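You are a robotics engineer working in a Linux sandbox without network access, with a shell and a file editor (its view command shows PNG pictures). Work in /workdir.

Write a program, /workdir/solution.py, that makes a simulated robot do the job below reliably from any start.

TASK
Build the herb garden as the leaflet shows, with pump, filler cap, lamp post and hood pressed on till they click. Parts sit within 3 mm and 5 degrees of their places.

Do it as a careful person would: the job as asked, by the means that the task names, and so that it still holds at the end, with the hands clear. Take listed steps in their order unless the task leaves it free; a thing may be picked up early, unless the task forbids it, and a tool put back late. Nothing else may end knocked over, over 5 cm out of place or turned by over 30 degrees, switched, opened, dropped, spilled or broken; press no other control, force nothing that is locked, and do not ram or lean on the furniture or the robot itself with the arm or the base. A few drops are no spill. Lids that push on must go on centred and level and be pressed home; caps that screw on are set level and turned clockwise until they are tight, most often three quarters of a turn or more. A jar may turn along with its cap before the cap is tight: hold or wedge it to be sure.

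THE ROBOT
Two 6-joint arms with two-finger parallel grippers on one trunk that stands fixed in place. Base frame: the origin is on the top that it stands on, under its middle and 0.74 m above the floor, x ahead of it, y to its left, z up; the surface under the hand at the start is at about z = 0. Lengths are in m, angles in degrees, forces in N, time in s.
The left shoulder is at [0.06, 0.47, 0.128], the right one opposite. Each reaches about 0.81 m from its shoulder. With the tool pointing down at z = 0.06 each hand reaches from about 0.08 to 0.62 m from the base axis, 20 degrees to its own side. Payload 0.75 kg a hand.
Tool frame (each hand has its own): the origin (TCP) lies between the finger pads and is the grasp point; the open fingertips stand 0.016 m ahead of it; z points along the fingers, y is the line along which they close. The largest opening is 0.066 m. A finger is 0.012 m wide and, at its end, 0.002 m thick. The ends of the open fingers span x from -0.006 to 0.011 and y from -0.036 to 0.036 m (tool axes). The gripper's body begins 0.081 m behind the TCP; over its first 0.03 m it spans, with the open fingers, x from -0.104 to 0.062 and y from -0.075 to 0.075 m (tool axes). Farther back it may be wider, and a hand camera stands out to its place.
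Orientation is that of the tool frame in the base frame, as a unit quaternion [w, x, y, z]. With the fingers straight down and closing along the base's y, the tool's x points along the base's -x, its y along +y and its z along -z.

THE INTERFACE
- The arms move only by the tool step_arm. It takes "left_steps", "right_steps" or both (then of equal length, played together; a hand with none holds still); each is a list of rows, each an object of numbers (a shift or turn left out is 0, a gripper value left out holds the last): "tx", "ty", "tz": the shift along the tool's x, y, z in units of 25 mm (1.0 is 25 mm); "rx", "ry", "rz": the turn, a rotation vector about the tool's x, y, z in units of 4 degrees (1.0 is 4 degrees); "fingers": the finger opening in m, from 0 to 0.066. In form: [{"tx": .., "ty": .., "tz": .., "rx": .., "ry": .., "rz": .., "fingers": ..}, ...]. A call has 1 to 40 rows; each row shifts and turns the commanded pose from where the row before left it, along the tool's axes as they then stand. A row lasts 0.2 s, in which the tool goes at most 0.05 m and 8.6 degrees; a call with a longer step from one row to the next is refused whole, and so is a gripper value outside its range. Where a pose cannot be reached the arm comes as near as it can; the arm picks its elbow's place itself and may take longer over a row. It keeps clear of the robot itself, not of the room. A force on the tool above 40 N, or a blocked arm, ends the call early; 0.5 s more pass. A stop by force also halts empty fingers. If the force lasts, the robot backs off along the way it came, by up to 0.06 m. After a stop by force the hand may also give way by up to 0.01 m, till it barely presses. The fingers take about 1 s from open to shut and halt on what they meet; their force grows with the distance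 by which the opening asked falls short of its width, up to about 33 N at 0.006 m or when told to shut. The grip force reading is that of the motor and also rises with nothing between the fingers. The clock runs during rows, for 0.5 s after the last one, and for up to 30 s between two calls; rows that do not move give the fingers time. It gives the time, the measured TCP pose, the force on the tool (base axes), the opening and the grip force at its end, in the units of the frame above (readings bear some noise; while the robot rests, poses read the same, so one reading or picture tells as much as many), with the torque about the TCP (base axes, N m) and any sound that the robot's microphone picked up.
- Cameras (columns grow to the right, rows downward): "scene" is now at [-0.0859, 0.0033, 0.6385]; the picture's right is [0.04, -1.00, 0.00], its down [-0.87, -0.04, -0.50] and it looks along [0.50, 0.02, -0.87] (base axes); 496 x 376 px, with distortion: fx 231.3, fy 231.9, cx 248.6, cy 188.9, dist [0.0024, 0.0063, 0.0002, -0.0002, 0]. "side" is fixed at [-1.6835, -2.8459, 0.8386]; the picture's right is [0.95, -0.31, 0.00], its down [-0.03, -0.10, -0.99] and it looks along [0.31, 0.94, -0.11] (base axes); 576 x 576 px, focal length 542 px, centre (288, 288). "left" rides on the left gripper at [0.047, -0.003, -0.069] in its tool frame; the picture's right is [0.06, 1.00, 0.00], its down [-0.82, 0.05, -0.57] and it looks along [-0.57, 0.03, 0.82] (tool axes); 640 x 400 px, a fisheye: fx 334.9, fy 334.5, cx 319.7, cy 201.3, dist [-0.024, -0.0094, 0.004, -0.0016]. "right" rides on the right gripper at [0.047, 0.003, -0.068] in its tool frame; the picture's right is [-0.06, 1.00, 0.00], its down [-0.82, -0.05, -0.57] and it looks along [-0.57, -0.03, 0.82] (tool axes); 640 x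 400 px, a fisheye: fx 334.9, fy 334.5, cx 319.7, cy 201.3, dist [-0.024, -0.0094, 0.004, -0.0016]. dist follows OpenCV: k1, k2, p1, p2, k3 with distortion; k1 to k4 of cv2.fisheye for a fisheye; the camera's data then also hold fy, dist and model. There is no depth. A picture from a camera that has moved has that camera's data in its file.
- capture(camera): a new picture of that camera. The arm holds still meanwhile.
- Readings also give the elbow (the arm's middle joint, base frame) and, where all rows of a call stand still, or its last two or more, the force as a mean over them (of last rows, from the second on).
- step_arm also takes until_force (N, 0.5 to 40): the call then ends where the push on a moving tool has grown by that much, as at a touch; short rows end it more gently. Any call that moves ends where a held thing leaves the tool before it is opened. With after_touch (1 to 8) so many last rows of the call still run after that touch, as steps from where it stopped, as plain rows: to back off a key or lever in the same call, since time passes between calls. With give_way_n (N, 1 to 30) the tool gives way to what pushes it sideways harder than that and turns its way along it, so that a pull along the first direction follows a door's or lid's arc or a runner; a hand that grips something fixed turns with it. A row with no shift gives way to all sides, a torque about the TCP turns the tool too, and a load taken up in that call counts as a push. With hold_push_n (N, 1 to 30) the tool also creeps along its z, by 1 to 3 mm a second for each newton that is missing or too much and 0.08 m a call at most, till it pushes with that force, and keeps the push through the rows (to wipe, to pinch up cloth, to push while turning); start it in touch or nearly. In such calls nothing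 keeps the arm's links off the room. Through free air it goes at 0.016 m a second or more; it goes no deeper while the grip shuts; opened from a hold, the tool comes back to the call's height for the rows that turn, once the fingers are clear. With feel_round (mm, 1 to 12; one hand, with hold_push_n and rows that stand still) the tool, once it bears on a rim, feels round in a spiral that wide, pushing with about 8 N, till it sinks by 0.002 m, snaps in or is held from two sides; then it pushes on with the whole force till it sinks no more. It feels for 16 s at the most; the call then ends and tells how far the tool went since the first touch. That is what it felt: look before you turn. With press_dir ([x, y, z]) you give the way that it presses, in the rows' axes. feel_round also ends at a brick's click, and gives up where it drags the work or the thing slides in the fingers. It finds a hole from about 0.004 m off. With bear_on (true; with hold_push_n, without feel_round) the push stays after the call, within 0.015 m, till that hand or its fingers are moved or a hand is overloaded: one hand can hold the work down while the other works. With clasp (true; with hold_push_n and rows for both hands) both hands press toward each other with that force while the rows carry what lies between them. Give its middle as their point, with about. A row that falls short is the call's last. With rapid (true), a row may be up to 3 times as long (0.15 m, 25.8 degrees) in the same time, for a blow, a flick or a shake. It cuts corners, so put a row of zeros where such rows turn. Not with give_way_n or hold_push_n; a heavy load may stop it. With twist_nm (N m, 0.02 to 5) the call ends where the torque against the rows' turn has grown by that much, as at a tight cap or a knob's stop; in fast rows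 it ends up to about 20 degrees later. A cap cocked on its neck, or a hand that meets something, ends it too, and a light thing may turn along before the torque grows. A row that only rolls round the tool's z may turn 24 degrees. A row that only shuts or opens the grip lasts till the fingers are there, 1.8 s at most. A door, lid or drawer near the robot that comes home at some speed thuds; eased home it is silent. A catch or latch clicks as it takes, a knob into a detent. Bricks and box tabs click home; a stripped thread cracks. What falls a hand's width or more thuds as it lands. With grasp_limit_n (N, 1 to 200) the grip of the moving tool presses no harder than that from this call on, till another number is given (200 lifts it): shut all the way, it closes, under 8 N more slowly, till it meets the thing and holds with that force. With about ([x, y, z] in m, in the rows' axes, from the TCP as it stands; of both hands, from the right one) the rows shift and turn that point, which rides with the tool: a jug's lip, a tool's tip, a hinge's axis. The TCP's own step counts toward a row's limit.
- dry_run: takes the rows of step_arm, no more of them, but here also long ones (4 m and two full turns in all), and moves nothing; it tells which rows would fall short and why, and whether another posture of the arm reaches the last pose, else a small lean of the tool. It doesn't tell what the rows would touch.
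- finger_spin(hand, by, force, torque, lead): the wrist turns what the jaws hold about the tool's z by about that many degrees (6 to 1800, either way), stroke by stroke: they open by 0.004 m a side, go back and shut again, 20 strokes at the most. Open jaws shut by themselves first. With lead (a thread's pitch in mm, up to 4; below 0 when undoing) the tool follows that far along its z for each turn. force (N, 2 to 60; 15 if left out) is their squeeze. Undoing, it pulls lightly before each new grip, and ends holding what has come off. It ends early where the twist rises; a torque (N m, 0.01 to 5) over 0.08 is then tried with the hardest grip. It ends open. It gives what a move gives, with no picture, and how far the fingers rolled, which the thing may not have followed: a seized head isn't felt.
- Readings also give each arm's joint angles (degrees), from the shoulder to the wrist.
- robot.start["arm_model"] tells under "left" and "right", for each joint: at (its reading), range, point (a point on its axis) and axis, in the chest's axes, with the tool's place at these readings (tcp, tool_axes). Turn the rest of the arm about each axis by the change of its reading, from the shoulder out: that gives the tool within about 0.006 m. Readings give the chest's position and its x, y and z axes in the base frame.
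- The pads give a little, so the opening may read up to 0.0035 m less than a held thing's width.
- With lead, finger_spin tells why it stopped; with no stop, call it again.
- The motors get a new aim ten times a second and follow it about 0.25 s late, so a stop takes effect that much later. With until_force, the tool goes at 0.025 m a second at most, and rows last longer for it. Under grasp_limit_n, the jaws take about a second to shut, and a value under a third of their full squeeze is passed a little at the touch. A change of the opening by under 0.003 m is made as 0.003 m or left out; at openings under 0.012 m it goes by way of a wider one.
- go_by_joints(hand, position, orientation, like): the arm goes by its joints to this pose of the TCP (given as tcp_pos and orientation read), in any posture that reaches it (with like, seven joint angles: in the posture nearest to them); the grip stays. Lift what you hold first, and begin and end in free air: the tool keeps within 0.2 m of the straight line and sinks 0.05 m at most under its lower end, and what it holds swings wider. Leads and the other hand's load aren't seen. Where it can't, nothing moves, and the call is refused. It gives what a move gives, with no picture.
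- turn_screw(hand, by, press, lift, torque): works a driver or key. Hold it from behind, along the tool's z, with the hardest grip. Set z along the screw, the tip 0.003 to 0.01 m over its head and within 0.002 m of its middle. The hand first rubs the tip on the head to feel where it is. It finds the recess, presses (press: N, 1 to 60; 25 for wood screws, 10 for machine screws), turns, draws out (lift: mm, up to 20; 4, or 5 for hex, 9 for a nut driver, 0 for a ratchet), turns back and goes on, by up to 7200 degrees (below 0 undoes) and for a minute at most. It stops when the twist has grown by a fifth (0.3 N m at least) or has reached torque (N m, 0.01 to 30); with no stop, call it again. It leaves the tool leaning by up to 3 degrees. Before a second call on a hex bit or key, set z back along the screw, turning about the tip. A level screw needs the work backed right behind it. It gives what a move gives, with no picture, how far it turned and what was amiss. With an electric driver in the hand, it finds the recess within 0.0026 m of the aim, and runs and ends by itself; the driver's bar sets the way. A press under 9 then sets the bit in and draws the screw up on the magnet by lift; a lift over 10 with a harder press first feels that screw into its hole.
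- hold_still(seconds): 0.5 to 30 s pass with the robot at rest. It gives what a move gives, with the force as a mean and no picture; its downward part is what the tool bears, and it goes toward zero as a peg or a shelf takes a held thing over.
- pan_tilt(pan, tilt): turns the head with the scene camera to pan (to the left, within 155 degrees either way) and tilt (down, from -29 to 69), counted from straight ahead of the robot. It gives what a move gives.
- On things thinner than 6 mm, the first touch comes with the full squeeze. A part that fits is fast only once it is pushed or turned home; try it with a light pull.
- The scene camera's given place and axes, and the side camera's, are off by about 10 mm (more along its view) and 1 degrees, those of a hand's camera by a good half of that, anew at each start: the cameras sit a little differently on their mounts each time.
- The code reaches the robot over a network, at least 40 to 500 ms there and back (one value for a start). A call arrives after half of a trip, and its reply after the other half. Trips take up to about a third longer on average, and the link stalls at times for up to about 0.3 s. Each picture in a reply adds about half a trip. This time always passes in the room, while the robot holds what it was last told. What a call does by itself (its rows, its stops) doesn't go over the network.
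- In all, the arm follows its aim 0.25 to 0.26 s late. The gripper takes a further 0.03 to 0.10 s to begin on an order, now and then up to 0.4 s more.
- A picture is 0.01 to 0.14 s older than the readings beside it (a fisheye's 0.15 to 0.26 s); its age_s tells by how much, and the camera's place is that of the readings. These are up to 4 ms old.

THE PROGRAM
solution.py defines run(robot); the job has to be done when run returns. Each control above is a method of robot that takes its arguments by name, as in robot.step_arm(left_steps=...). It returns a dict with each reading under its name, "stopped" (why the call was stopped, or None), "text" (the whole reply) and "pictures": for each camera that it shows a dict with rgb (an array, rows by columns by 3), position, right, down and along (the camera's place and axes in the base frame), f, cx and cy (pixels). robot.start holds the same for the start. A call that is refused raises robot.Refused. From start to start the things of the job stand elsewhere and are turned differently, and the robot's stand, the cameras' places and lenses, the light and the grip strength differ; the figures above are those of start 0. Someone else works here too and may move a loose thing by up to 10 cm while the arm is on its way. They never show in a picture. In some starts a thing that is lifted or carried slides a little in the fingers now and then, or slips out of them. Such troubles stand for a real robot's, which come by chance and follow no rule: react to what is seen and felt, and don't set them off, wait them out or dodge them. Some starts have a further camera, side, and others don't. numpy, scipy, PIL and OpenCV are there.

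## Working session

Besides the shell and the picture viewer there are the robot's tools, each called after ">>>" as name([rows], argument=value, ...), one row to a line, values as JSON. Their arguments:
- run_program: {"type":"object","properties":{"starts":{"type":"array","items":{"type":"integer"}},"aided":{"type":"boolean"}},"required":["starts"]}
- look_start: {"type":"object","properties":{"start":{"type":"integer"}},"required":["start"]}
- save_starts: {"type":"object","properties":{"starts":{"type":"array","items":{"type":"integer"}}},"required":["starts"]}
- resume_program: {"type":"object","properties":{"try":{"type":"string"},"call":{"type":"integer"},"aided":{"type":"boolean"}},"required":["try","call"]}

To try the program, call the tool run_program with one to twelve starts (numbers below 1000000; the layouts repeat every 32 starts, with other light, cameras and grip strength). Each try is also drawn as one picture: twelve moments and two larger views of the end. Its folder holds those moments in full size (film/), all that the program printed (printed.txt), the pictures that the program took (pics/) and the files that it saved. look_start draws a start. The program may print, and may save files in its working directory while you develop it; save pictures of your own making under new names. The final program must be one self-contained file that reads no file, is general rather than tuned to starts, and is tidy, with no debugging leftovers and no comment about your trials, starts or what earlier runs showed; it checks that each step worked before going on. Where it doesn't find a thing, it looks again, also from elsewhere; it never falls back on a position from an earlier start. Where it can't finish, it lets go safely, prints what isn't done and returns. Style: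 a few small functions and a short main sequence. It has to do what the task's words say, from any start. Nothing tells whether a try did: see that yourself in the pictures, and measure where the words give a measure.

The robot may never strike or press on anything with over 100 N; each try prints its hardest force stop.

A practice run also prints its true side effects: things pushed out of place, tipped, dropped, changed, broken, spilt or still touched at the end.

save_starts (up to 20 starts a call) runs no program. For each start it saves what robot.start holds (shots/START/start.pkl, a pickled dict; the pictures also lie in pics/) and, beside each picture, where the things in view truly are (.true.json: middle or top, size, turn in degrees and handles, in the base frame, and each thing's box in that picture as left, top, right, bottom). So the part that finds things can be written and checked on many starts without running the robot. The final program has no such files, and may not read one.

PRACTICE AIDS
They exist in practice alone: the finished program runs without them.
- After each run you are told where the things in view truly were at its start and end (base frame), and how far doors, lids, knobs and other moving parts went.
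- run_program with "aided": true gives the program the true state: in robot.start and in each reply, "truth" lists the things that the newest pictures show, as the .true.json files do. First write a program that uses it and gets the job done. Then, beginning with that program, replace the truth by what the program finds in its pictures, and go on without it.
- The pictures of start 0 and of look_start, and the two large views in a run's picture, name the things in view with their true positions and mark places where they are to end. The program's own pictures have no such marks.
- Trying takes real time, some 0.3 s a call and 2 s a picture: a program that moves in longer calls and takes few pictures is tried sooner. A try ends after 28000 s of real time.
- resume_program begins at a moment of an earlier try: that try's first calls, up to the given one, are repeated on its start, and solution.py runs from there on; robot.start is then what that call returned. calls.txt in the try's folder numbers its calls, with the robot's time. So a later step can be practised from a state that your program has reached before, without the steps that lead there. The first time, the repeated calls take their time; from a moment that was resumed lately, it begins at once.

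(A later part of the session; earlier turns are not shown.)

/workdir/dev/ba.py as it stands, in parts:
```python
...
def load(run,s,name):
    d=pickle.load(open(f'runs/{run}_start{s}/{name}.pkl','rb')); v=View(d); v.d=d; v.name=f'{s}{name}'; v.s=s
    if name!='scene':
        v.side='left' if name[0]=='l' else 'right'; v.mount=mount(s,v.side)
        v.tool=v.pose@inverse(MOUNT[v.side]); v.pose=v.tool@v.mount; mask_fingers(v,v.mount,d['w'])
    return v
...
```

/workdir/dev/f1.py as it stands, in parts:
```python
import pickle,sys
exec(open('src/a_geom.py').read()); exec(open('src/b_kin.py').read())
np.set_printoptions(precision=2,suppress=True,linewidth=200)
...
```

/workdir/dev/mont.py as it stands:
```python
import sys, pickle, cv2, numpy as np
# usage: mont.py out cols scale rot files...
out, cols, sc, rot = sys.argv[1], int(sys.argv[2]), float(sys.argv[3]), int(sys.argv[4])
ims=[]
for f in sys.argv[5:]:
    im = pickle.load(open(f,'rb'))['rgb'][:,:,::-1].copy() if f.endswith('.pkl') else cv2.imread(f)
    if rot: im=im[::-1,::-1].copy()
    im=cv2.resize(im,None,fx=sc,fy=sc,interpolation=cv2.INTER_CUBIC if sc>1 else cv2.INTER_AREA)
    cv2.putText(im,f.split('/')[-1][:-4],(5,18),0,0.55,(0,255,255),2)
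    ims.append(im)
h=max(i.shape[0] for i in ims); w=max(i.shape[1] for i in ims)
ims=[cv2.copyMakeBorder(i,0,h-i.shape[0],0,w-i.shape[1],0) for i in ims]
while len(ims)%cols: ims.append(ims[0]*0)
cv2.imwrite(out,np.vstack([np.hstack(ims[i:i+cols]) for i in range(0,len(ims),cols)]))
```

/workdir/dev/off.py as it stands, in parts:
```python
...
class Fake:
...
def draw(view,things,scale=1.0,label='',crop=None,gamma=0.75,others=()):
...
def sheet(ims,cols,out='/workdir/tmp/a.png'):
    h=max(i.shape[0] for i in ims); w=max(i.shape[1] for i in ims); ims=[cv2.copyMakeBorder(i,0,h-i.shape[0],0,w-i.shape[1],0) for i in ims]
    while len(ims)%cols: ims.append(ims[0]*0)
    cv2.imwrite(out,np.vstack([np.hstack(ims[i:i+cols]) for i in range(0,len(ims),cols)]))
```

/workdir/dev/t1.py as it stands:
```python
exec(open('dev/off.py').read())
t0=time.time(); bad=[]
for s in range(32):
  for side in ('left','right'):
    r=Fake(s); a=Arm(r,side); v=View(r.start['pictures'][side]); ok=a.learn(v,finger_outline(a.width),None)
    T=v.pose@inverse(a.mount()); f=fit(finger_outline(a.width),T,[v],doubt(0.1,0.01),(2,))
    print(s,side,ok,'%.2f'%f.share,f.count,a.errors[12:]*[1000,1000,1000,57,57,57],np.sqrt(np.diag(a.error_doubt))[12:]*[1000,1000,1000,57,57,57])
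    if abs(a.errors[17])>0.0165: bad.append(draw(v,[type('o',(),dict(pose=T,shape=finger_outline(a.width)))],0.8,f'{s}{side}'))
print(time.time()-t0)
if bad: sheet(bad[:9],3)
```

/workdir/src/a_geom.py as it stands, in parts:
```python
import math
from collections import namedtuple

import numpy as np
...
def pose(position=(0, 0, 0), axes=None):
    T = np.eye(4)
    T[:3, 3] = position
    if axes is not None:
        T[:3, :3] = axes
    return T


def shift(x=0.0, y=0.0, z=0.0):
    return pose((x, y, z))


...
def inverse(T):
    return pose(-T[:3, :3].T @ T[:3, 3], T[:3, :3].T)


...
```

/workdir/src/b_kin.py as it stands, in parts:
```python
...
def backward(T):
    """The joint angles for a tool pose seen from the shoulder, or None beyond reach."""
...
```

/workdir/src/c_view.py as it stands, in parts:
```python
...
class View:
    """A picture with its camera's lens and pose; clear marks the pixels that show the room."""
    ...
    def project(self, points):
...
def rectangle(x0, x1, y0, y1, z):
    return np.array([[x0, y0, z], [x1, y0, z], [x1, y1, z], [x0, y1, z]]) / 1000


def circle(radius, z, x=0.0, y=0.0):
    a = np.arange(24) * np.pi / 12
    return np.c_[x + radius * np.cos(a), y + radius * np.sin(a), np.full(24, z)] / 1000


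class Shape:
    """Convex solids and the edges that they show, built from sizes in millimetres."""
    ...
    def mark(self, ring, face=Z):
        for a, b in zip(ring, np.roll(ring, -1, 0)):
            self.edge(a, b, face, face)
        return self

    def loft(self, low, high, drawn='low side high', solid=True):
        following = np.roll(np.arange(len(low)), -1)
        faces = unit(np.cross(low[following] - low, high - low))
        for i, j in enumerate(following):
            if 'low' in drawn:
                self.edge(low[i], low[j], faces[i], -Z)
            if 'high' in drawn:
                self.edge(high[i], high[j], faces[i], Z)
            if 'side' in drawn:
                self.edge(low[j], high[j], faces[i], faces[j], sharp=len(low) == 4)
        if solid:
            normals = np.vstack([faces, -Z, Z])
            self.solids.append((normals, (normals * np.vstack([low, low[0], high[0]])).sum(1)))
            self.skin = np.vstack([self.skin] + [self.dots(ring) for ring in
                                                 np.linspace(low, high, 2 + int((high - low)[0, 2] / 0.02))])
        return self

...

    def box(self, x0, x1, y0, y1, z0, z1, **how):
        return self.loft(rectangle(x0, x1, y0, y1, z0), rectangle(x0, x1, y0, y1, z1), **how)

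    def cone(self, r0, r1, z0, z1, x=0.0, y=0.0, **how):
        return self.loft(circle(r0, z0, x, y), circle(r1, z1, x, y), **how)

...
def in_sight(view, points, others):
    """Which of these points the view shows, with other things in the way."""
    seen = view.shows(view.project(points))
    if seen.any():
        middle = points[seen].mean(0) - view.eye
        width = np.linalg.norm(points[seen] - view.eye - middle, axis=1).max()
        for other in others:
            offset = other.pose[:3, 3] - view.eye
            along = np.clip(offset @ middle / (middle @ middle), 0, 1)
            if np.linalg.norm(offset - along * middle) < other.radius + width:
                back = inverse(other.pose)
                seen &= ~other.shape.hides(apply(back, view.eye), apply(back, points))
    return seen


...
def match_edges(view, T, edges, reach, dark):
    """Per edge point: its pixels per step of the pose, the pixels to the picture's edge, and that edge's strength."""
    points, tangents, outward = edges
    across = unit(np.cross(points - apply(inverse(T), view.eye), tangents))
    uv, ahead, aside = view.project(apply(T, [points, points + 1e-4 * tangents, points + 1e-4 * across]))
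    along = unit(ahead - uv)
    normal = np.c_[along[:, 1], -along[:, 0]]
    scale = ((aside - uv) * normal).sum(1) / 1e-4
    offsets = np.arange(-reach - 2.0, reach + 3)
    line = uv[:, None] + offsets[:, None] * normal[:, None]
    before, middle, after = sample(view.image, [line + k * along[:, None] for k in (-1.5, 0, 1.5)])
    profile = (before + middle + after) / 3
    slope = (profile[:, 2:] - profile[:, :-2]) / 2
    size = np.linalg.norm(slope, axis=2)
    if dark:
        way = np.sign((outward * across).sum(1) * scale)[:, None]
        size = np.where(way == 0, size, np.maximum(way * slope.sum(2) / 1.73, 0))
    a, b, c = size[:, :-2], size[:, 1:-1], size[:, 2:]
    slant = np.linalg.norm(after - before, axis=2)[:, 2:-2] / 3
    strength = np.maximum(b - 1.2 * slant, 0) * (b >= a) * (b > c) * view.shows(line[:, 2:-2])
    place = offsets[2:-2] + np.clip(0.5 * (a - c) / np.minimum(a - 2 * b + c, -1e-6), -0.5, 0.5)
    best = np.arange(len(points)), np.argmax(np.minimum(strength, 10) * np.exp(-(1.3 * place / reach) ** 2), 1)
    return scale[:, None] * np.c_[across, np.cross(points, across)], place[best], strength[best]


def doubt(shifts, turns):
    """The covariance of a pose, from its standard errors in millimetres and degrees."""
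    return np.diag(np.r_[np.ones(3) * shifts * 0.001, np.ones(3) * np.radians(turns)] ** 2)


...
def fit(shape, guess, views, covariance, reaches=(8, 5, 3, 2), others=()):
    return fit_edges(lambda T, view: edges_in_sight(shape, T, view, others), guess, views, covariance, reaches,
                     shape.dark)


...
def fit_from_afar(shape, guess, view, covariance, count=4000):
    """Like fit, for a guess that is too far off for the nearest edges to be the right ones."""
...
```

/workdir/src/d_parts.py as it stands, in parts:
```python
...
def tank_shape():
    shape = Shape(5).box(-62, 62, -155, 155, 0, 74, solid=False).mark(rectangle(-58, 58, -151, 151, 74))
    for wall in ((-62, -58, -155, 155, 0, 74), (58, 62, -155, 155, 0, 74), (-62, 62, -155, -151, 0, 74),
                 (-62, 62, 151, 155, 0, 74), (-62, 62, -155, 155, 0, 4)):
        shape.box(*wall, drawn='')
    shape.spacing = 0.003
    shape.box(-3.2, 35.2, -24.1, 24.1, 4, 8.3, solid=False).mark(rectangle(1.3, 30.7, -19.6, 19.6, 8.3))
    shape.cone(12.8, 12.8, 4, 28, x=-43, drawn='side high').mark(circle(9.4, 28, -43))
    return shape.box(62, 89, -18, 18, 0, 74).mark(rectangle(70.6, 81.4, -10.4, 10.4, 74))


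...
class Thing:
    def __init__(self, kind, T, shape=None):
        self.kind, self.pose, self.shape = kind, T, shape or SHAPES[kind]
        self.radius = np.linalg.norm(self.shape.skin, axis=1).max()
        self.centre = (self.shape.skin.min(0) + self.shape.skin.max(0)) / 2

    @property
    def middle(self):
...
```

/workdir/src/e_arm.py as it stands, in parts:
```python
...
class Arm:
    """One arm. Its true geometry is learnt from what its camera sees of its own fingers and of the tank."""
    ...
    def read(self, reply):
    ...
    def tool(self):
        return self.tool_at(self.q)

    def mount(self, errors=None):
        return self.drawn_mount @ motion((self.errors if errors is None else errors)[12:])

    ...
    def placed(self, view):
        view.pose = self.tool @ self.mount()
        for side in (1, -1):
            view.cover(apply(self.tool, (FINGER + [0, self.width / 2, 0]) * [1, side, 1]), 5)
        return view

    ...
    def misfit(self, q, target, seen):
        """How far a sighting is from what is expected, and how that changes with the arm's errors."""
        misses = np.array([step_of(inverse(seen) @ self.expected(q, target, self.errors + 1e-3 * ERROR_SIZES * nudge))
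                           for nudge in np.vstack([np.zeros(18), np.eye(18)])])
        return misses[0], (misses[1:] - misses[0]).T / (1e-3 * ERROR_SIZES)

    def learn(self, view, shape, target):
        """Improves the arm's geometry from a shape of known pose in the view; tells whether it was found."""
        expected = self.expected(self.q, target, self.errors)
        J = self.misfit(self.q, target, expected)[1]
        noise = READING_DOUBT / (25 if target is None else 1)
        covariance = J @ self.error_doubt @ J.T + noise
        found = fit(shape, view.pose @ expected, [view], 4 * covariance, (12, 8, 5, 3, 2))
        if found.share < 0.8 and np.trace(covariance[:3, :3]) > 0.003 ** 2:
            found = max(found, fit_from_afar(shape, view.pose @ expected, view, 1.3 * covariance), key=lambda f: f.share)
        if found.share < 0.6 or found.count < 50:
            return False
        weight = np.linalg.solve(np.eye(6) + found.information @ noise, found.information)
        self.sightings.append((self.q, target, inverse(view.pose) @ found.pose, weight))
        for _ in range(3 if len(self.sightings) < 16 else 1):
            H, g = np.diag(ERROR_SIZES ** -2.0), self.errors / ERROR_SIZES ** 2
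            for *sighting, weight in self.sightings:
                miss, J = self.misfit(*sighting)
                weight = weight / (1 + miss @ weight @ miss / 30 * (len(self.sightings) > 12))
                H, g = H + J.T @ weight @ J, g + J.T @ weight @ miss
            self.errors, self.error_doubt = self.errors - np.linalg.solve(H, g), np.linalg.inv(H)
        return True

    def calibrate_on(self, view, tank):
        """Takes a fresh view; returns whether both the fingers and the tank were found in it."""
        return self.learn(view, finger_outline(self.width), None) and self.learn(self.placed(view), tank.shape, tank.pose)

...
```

View /workdir/tmp/a.png

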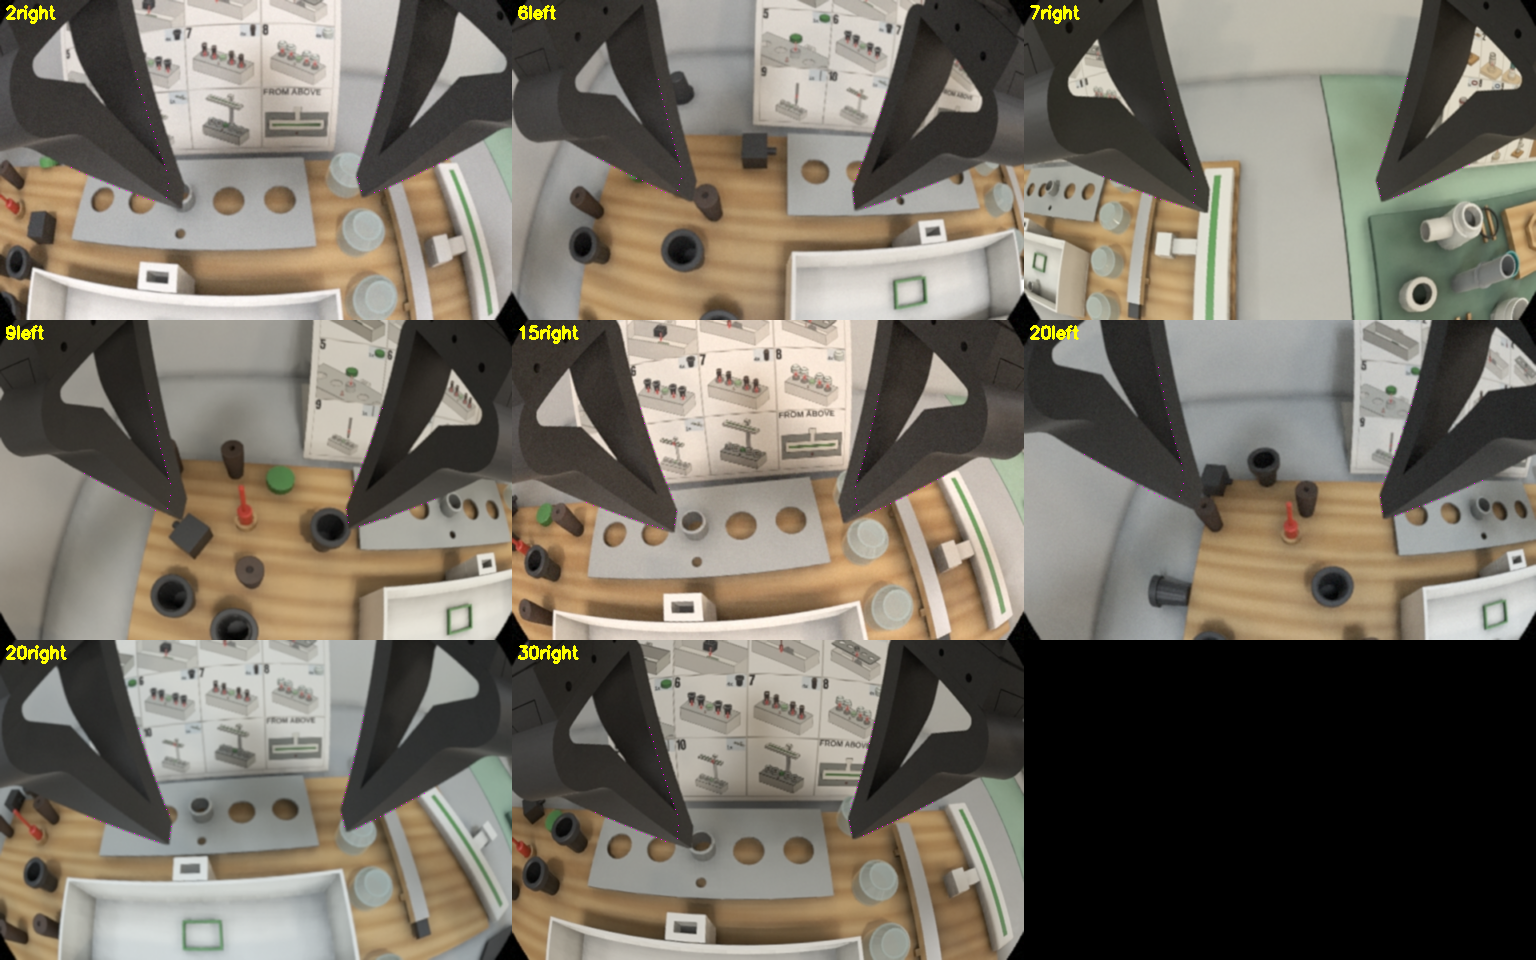

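```bash
cd /workdir; python3 - <<'E'
s=open('/workdir/src/c_view.py').read()
s=s.replace("np.maximum(way * slope.sum(2) / 1.73, 0))","np.maximum(way * slope.sum(2) / 3 - 2.5, 0))")
s=s.replace("""    slant = np.linalg.norm(after - before, axis=2)[:, 2:-2] / 3
    strength = np.maximum(b - 1.2 * slant, 0)""","""    slant = np.linalg.norm(after - before, axis=2)[:, 2:-2] / 3
    strength = np.maximum(b - slant, 0)""")
open('/workdir/src/c_view.py','w').write(s)
s=open('/workdir/src/e_arm.py').read()
s=s.replace("if found.share < 0.8 and np.trace","if found.share < 0.9 and np.trace")
open('/workdir/src/e_arm.py','w').write(s)
E
python3 dev/t1.py | awk '{print $1,$2,$4,$5,$6,$7,$8,$9,$10,$11,$12}' | sort -k3 -n | head -8
cat > dev/t2.py <<'E'
exec(open('dev/off.py').read())
def setup(a,d):
    a.q=np.delete(d['q'],2)*a.signs; o=backward(pose(d['p']-a.shoulder,d['R'])); a.q=(a.q+o)/2; a.width=d['w']
tank=Thing('tank',shift(0.2557,-0.001,0.016)); ARM={}
for s in (0,4,16):
  for side in ('left','right'):
    t0=time.time(); a=Arm(Fake(s),side); out=[]
    for k in (1,7,5,0,2,6,8,4,3,9,10,11,12,13,18):
        d=pickle.load(open(f'runs/004_start{s}/{side[0]}{k:02d}.pkl','rb')); setup(a,d); v=View(d); before=a.tool
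        ok=a.calibrate_on(v,tank); f=fit(tank.shape,tank.pose,[a.placed(v)],doubt(2,0.5),(3,2))
        out.append('%d:%s%.2f/%d %.1f'%(k,'' if ok else 'X',f.share,f.count,np.linalg.norm((a.tool-before)[:3,3])*1000))
    print(s,side,'  '.join(out)); print('   ',a.errors[:6],a.errors[6:]*([1000]*3+[57]*3)*1 if 0 else a.errors[6:]*np.array(([1000]*3+[57]*3)*2),'%.1fs'%(time.time()-t0)); ARM[s,side]=a
    print('    finger res',np.mean([a.misfit(*x[:3])[0] for x in a.sightings if x[1] is None],0)*[1000,1000,1000,57,57,57],'tank res',np.std([a.misfit(*x[:3])[0] for x in a.sightings if x[1] is not None],0)*[1000,1000,1000,57,57,57])
pickle.dump({k:a.errors for k,a in ARM.items()},open('tmp/err4.pkl','wb'))
E
python3 dev/t2.py
```

```text
12.350928544998169          
17 left 0.77 64 [ 1.31 -2.25 -1.18 -0.13 0.14 -0.12]
24 left 0.77 64 [ 1.53 -0.31 2.92 -0.07 0.05 -0.36]
15 left 0.80 64 [5.07 1.19 8.1 0.07 0.24 0.08] [0.51
18 left 0.80 64 [ 0.17 -2.97 0.81 -0.23 0.1 0.11]
30 left 0.80 64 [ 4.15 4.39 -10.54 0.05 0.29 -0.8
12 left 0.81 64 [-0.03 0.16 -6.56 -0.08 -0.01 0.55] [0.65
9 left 0.81 64 [ 3.84 1.06 -9.67 0.06 0.32 -0.24]
0 left 1:0.80/635 6.5  7:0.97/428 0.7  5:0.87/446 0.7  0:0.77/511 1.2  2:0.86/453 0.2  6:0.89/515 0.4  8:0.92/534 0.3  4:0.92/204 0.2  3:0.86/435 0.1  9:0.87/378 0.1  10:0.76/121 0.3  11:0.93/213 0.3  12:X0.00/0 0.0  13:0.80/447 0.5  18:0.91/77 0.1
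    [-1.08 -0.32  0.39  3.8   0.96 -0.33] [ 4.45 -3.15  2.79  0.93 -0.17 -0.02  1.41  3.76  7.51 -0.03  0.28 -0.13] 3.7s
    finger res [ 0.   -0.01  0.   -0.04  0.03 -0.02] tank res [0.36 0.56 0.35 0.11 0.12 0.07]
0 right 1:0.85/639 10.4  7:0.96/488 2.6  5:0.89/552 0.5  0:0.89/480 1.1  2:0.89/437 0.1  6:0.89/435 0.3  8:0.87/582 0.1  4:0.87/265 0.2  3:0.87/375 0.1  9:0.96/373 0.2  10:0.73/166 0.3  11:0.95/291 0.3  12:X0.00/0 0.0  13:0.82/521 0.8  18:0.71/289 0.5
    [-0.44 -0.7   0.21  1.07 -2.82  0.57] [-9.56  0.56  1.71 -0.87  0.1  -0.01 -1.95  4.34 -3.22 -0.15 -0.16  0.14] 3.8s
    finger res [0.   0.01 0.01 0.05 0.04 0.02] tank res [0.44 0.5  0.44 0.1  0.09 0.08]
4 left 1:0.86/658 8.0  7:0.96/544 0.9  5:0.89/572 0.7  0:0.83/505 0.7  2:0.90/474 0.3  6:0.87/449 0.5  8:0.91/571 0.2  4:0.92/279 0.1  3:0.89/380 0.1  9:0.91/405 0.2  10:0.80/156 0.0  11:0.89/297 0.2  12:X0.00/0 0.0  13:0.85/551 0.4  18:0.71/346 0.3
    [ 1.74 -0.99  0.69 -5.3  -1.78 -1.76] [-3.5   3.67  1.75  0.42  0.28  0.03  3.27 -1.36 12.17 -0.29  0.2  -0.08] 3.0s
    finger res [ 0.   -0.02  0.   -0.06  0.04 -0.03] tank res [0.32 0.49 0.42 0.1  0.09 0.08]
4 right 1:0.86/639 4.4  7:0.97/456 0.7  5:0.88/484 1.1  0:0.85/486 1.2  2:0.89/466 0.0  6:0.91/475 0.4  8:0.89/577 0.2  4:0.90/208 0.1  3:0.88/388 0.1  9:0.93/432 0.1  10:0.77/146 0.4  11:0.95/356 0.3  12:X0.00/0 0.0  13:0.89/517 0.3  18:0.77/248 0.4
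    [ 0.05 -0.61  0.71 -0.51  0.52  2.34] [ 4.4   0.48  3.69 -0.67  0.14  0.   -1.48  6.84  7.62 -0.62  0.5  -0.25] 3.4s
    finger res [-0.    0.01  0.    0.06  0.03  0.02] tank res [0.35 0.63 0.3  0.11 0.12 0.08]
16 left 1:0.84/645 8.1  7:0.98/457 0.8  5:0.89/563 1.2  0:0.82/538 1.0  2:0.87/491 0.3  6:0.91/504 0.3  8:0.95/525 0.7  4:0.92/264 0.1  3:0.83/446 0.1  9:0.92/381 0.3  10:0.82/134 0.4  11:0.95/289 0.3  12:X0.00/0 0.0  13:0.88/480 0.1  18:0.73/169 0.2
    [ 0.06 -0.56  0.15  0.15  2.37  0.2 ] [ 8.26 -0.01  1.59  0.66  0.19  0.    3.91  1.18  5.98  0.26  0.07 -0.44] 3.4s
    finger res [ 0.   -0.01  0.   -0.04  0.03 -0.03] tank res [0.43 0.52 0.55 0.11 0.11 0.09]
16 right 1:0.83/625 3.7  7:0.95/408 1.0  5:0.88/545 0.6  0:0.84/449 1.3  2:0.89/431 0.2  6:0.89/507 0.3  8:0.89/563 0.2  4:0.91/265 0.1  3:0.88/425 0.1  9:0.94/393 0.1  10:0.66/149 0.3  11:0.92/326 0.3  12:X0.00/0 0.0  13:0.87/492 0.3  18:0.76/216 0.4
    [ 0.45 -0.64 -0.01 -2.19  0.92  1.17] [ 1.34  2.89  1.95 -0.85  0.36  0.01  0.64  4.44 -7.07 -0.74 -0.26 -0.45] 3.1s
    finger res [0.   0.   0.01 0.02 0.07 0.01] tank res [0.36 0.56 0.32 0.12 0.09 0.06]
```

```bash
cd /workdir; cat > dev/t3.py <<'E'
exec(open('dev/off.py').read())
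def setup(a,d):
    a.q=np.delete(d['q'],2)*a.signs; o=backward(pose(d['p']-a.shoulder,d['R'])); a.q=(a.q+o)/2; a.width=d['w']
tp,out,arms=pickle.load(open('tmp/m5.pkl','rb'))
def tankshape(h,g,board):
    shape = Shape(5).box(-61.8, 61.8, -154.8, 154.8, 0, h, solid=False).mark(rectangle(-57.9, 57.9, -150.9, 150.9, h))
    for wall in ((-61.8, -58, -154.8, 154.8, 0, h), (58, 61.8, -154.8, 154.8, 0, h), (-61.8, 61.8, -154.8, -151, 0, h),(-61.8, 61.8, 151, 154.8, 0, h), (-61, 61, -154, 154, 0, 4)):
        shape.box(*wall, drawn='')
    shape.spacing = 0.003
    shape.box(-3.2, 35.2, -24.1, 24.1, 4, g, solid=False).mark(rectangle(1.3, 30.7, -19.6, 19.6, g))
    shape.cone(12.8, 12.8, 4, 28, x=-43, drawn='side high').mark(circle(9.4, 28, -43))
    shape.box(62, 89, -18, 18, 0, h).mark(rectangle(70.6, 81.4, -10.4, 10.4, h))
    shape.spacing=0.008
    if board: shape.mark(rectangle(-73,253.2,-438.8,428.2,0))
    return shape
for cfg in ((74,8.3,0),(73.6,7.9,0),(73.6,7.9,1)):
  tank=Thing('tank',shift(0.2557,-0.001,0.016),tankshape(*cfg)); print(cfg)
  for s in (0,4,16):
   for side in ('left','right'):
    a=Arm(Fake(s),side); n=0
    for k in (1,7,5,0,2,8,4,9,11,13,15,16,18):
        d=pickle.load(open(f'runs/004_start{s}/{side[0]}{k:02d}.pkl','rb')); setup(a,d); v=View(d); n+=a.calibrate_on(v,tank)
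    df=[]
    for k in (3,14,17,19):
        d=pickle.load(open(f'runs/004_start{s}/{side[0]}{k:02d}.pkl','rb')); setup(a,d); df.append(((a.tool@a.mount())[:3,3]-out[f'{s}{side[0]}{k:02d}'][1][:3,3])*1000)
    print('  ',s,side,n,a.errors[:6],a.errors[6:12]*np.array([1000]*3+[57]*3),*np.round(df,1))
E
python3 dev/t3.py
```

```text
(74, 8.3, 0)
   0 left 12 [-1.09 -0.24  0.55  3.8   0.9  -0.36] [ 4.69 -3.61  2.52  0.8  -0.31 -0.02] [ 1.1 -0.   0.3] [-0.3  1.1  1.9] [-1.6  0.6  1.4] [-1.   0.6  1.8]
   0 right 12 [-0.44 -0.5   0.35  1.14 -2.88  0.57] [-9.09  0.83  1.63 -0.67 -0.12 -0.01] [0.6 0.2 1. ] [0.4 0.6 2.5] [1.3 0.  1.4] [0.2 0.6 1.9]
   4 left 12 [ 1.74 -0.99  0.85 -5.34 -1.87 -1.76] [-3.15  3.28  1.64  0.39  0.16  0.03] [ 0.7 -0.1  1. ] [ 0.3 -0.   1.5] [ 1.7 -0.2  0.7] [1.2 0.5 1.2]
   4 right 12 [ 0.02 -0.54  0.76 -0.53  0.56  2.34] [ 4.29  1.11  2.9  -0.52  0.01  0.  ] [0.7 0.3 1. ] [-1.1 -0.8  1.6] [ 1.  -3.3 -0.5] [ 0.9 -2.4  0.8]
   16 left 12 [ 0.05 -0.5   0.37  0.16  2.24  0.15] [ 8.54 -0.5   1.68  0.56  0.05  0.  ] [ 0.6 -0.1  0.3] [-0.3  0.3  1.8] [-1.5  0.7  1.4] [-0.8 -0.1  1.5]
   16 right 12 [ 0.47 -0.58  0.21 -2.17  0.79  1.2 ] [ 1.77  3.25  2.17 -0.74  0.22  0.01] [0.8 0.2 1.2] [0.3 0.1 1.3] [1.9 0.1 0.8] [ 0.4 -0.1  1.1]
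(73.6, 7.9, 0)
   0 left 12 [-1.1  -0.17  0.55  3.82  0.91 -0.39] [ 4.8  -3.62  2.15  0.73 -0.31 -0.02] [ 1.1 -0.  -0.2] [-0.2  1.1  1.1] [-1.5  0.6  1. ] [-0.9  0.6  1.2]
   0 right 12 [-0.43 -0.5   0.32  1.13 -2.83  0.59] [-9.05  0.87  1.01 -0.65 -0.09 -0.01] [0.7 0.2 0.6] [0.5 0.6 1.8] [1.3 0.  1. ] [0.3 0.6 1.3]
   4 left 12 [ 1.73 -0.99  0.82 -5.33 -1.83 -1.78] [-3.1   3.25  1.12  0.38  0.18  0.03] [ 0.7 -0.1  0.6] [ 0.4 -0.1  0.9] [ 1.8 -0.2  0.3] [1.3 0.4 0.6]
   4 right 12 [ 0.04 -0.52  0.73 -0.55  0.6   2.36] [ 4.36  1.14  2.38 -0.5   0.04  0.  ] [0.8 0.3 0.5] [-1.  -0.8  0.9] [ 1.1 -3.3 -0.9] [ 1.1 -2.4  0.1]
   16 left 12 [ 0.03 -0.48  0.36  0.17  2.27  0.13] [ 8.57 -0.53  1.23  0.53  0.08  0.  ] [ 0.6 -0.1 -0.2] [-0.2  0.3  1.1] [-1.5  0.7  1. ] [-0.7 -0.1  0.9]
   16 right 12 [ 0.48 -0.54  0.19 -2.18  0.82  1.22] [ 1.85  3.3   1.61 -0.69  0.23  0.01] [0.8 0.2 0.7] [0.4 0.1 0.6] [1.9 0.1 0.3] [ 0.5 -0.   0.5]
(73.6, 7.9, 1)
   0 left 12 [-0.96 -0.19  1.21  3.54  0.33 -0.29] [ 5.53 -4.47  5.83  0.64 -0.05 -0.02] [ 2.3 -0.1  0. ] [-0.   1.  -0.2] [-0.6  0.9  2. ] [-0.9  0.8  0.7]
   0 right 13 [-0.6  -0.9   0.59  1.27 -3.22  0.36] [-10.11   0.74   2.67  -1.03   0.09  -0.01] [ 0.6 -0.3  0.6] [-0.8 -0.2  3. ] [ 0.7 -0.2  1.2] [-0.9  0.2  2.2]
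   4 left 13 [ 1.97 -1.41  0.85 -5.57 -1.96 -1.44] [-4.22  3.33  2.58  0.86  0.49  0.03] [0.9 0.2 0.7] [-0.5  0.6  2.3] [ 1.5 -0.7  1.4] [0.8 0.8 1.9]
   4 right 13 [-0.14 -1.19  1.24 -0.33 -0.11  2.12] [ 3.56  0.63  6.38 -1.21  0.39 -0.  ] [ 0.9 -0.2  0.8] [-2.2 -1.3  3.3] [ 0.7 -3.8  0.1] [-0.2 -2.8  2.3]
   16 left 12 [ 0.22 -0.77  0.67 -0.03  2.05  0.37] [ 8.46 -1.52  2.5   0.69  0.28  0.  ] [ 1.2 -0.2 -0. ] [-1.   0.2  1.2] [-1.2  0.3  1.4] [-1.2 -0.2  1. ]
   16 right 13 [ 0.32 -0.79  0.31 -2.1   0.5   1.03] [ 0.41  3.02  3.51 -1.04  0.39  0.01] [ 0.6 -0.1  0.7] [-0.8 -0.7  1.9] [1.2 0.2 1. ] [-0.5 -0.5  1.7]
```

```bash
cd /workdir; python3 - <<'E'
s=open('src/c_view.py').read()
a=s.index("            self.skin = np.vstack([self.skin] + [self.dots"); b=s.index("    def box(")
s=s[:a]+'''            for ring in np.linspace(low, high, 2 + int((high - low)[0, 2] / (4 * self.spacing))):
                self.skin = np.vstack([self.skin, self.dots(ring)])
        return self

    def dots(self, ring):
        if len(ring) > 4:
            return ring[::2]
        return np.vstack([np.linspace(a, b, 1 + int(np.linalg.norm(b - a) / (4 * self.spacing)), endpoint=False)
                          for a, b in zip(ring, np.roll(ring, -1, 0))])

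'''+s[b:]
open('src/c_view.py','w').write(s)
s=open('src/d_parts.py').read()
s=s.replace("""        self.radius = np.linalg.norm(self.shape.skin, axis=1).max()
        self.centre = (self.shape.skin.min(0) + self.shape.skin.max(0)) / 2
""","""        self.centre = (self.shape.skin.min(0) + self.shape.skin.max(0)) / 2
        self.radius = np.linalg.norm(self.shape.skin - self.centre, axis=1).max()
""")
s=s.replace("box(-62, 62, -155, 155, 0, 74, solid=False).mark(rectangle(-58, 58, -151, 151, 74))","box(-61.8, 61.8, -154.8, 154.8, 0, 74, solid=False).mark(rectangle(-58, 58, -151, 151, 74))")
s=s.replace("""((-62, -58, -155, 155, 0, 74), (58, 62, -155, 155, 0, 74), (-62, 62, -155, -151, 0, 74),
                 (-62, 62, 151, 155, 0, 74), (-62, 62, -155, 155, 0, 4))""","""((-62, -58, -155, 155, 0, 74), (58, 62, -155, 155, 0, 74), (-62, 62, -155, -151, 0, 74),
                 (-62, 62, 151, 155, 0, 74), (-58, 58, -151, 151, 0, 4))""")
open('src/d_parts.py','w').write(s)
s=open('src/c_view.py').read()
s=s.replace("offset = other.pose[:3, 3] - view.eye","offset = other.middle - view.eye")
open('src/c_view.py','w').write(s)
s=open('src/a_geom.py').read()
s=s.replace("from collections import namedtuple","from collections import namedtuple\nfrom functools import lru_cache")
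open('src/a_geom.py','w').write(s)
E
cat > dev/m11.py <<'E'
exec(open('dev/off.py').read())
from scipy.optimize import least_squares
E=pickle.load(open('tmp/err4.pkl','rb'))
def V(run,s,n):
    d=pickle.load(open(f'runs/{run}_start{s}/{n}.pkl','rb')); side='left' if n[0] in 'l' else 'right'
    a=Arm(Fake(s),side); a.errors=E[s,side]; a.q=np.delete(d['q'],2)*a.signs; a.width=d['w']; return a.placed(View(d))
if __name__=='__main__':
    tank=Thing('tank',shift(0.2557,-0.001,0.016)); ims=[]
    for s in (0,4):
        v=View(pickle.load(open(f'runs/004_start{s}/scene.pkl','rb')))
        f=fit_from_afar(tank.shape,tank.pose,v,doubt(15,1)); v.pose=tank.pose@inverse(f.pose)@v.pose; print(f.share)
        im=draw(v,[tank],2); ims.append(im)
    sheet(ims,2)
E
python3 dev/m11.py; python3 dev/mont.py tmp/b.png 2 1.25 1 runs/004_start0/l12.pkl runs/004_start0/l13.pkl runs/004_start0/r13.pkl runs/004_start0/l00.pkl
```

```text
0.8596214511041009
0.8847926267281107
```

View /workdir/tmp/a.png

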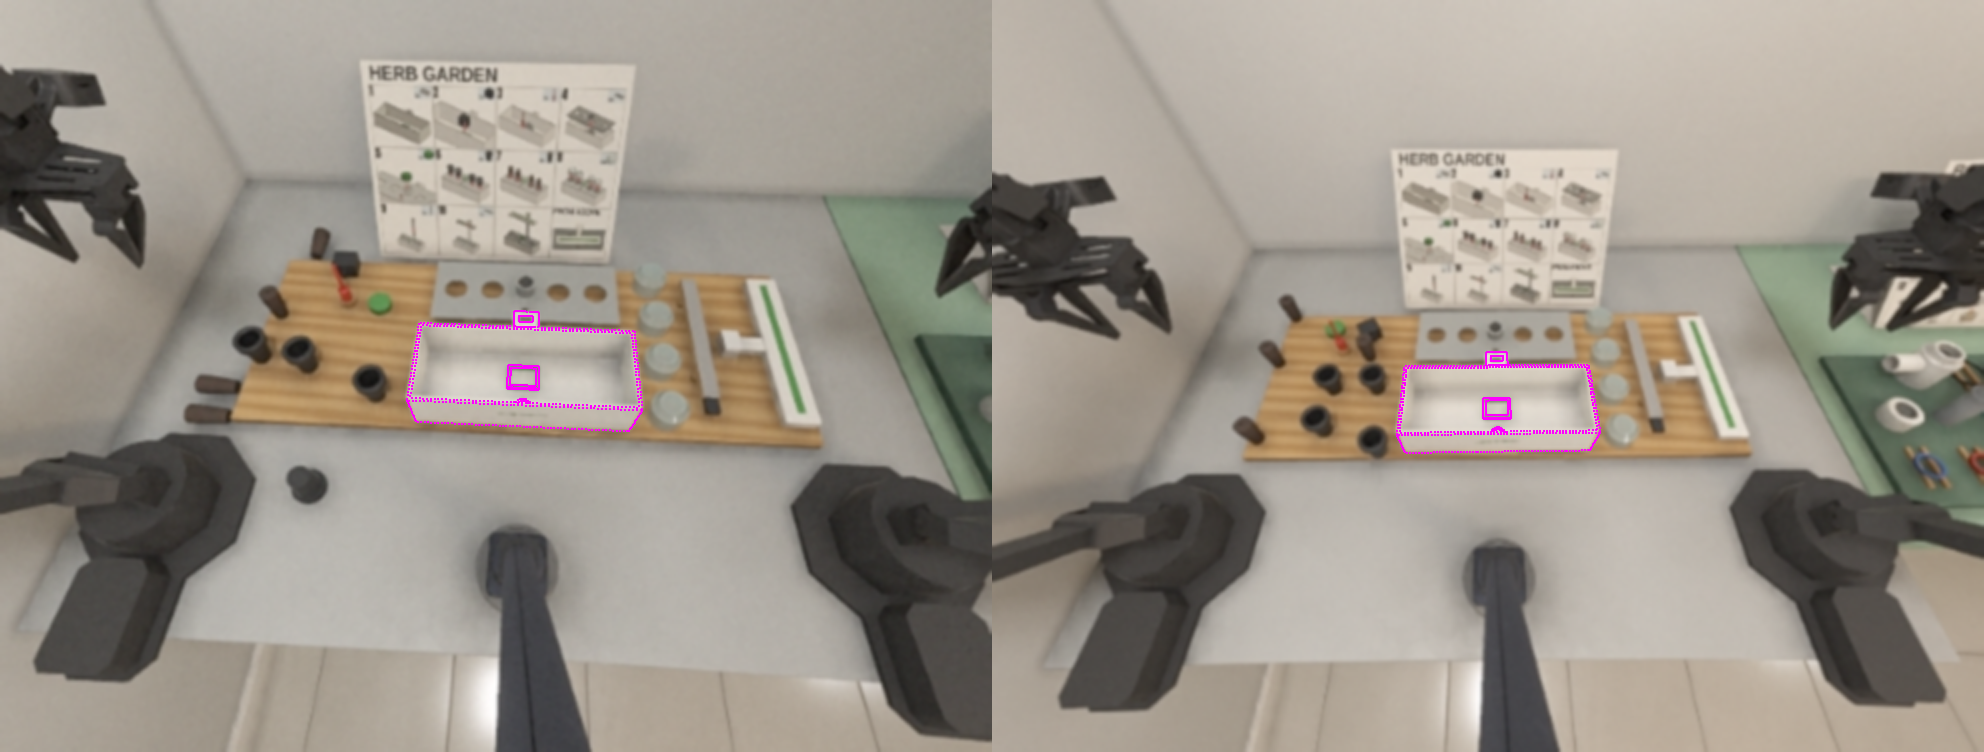

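```bash
cd /workdir; cat >> dev/m11.py <<'E'
    for s,c in ((0,[(361,61),(636,66),(379,260),(611,264)]),(4,[(400,150),(626,150),(414,308),(608,309)])):
        v=View(pickle.load(open(f'runs/004_start{s}/scene.pkl','rb')))
        f=fit_from_afar(tank.shape,tank.pose,v,doubt(15,1)); v.pose=tank.pose@inverse(f.pose)@v.pose
        def P(p): x,y,w,dx,h=p; return np.array([[x+dx,y+w,h],[x+dx,y-w,h],[x,y+w,0.002],[x,y-w,0.002]])
        r=least_squares(lambda p:(v.project(P(p))-(np.array(c)/2-0.25)).ravel(),[.53,0,.2,.1,.25]); print(r.x*1000,r.fun)
E
python3 dev/m11.py
```

```text
0.8596214511041009
0.8847926267281107
[513.06  56.23 209.59 177.69 241.21] [ 0.13 -0.11  0.18  0.12 -0.12 -0.94 -0.24  0.91]
[515.76 -24.44 206.08 167.09 242.02] [-0.   -0.06 -0.    0.06  0.01  0.56 -0.   -0.57]
```

```bash
cd /workdir; ls runs/004_start0/pics | head -12; cat runs/004_start0/pics/$(ls runs/004_start0/pics | sed -n 9p) | head -c 600; echo; du -sh runs; df -h . | tail -1; head -8 runs/004_start0/calls.txt; ls pics | head
```

```text
000_left.json
000_left.png
000_right.json
000_right.png
000_scene.json
000_scene.png
000_side.json
000_side.png
003_scene.json
003_scene.png
005_right.json
005_right.png
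{"position": [-0.0859, 0.0033, 0.6385], "right": [0.0446, -0.999, 0.0], "down": [-0.8653, -0.0386, -0.4997], "along": [0.4992, 0.0223, -0.8662], "f": 231.3, "cx": 248.6, "cy": 188.9, "fy": 231.9, "dist": [0.0024, 0.0063, 0.0002, -0.0002, 0], "model": "radial", "age_s": 0.096}
229M	runs
/dev/vda        252G  1.8G   80G   3% /
1 1.3 s step_arm
2 3.1 s step_arm
3 3.3 s capture
4 6.3 s step_arm
5 6.5 s capture
6 8.1 s step_arm
7 8.3 s capture
8 9.9 s step_arm
```

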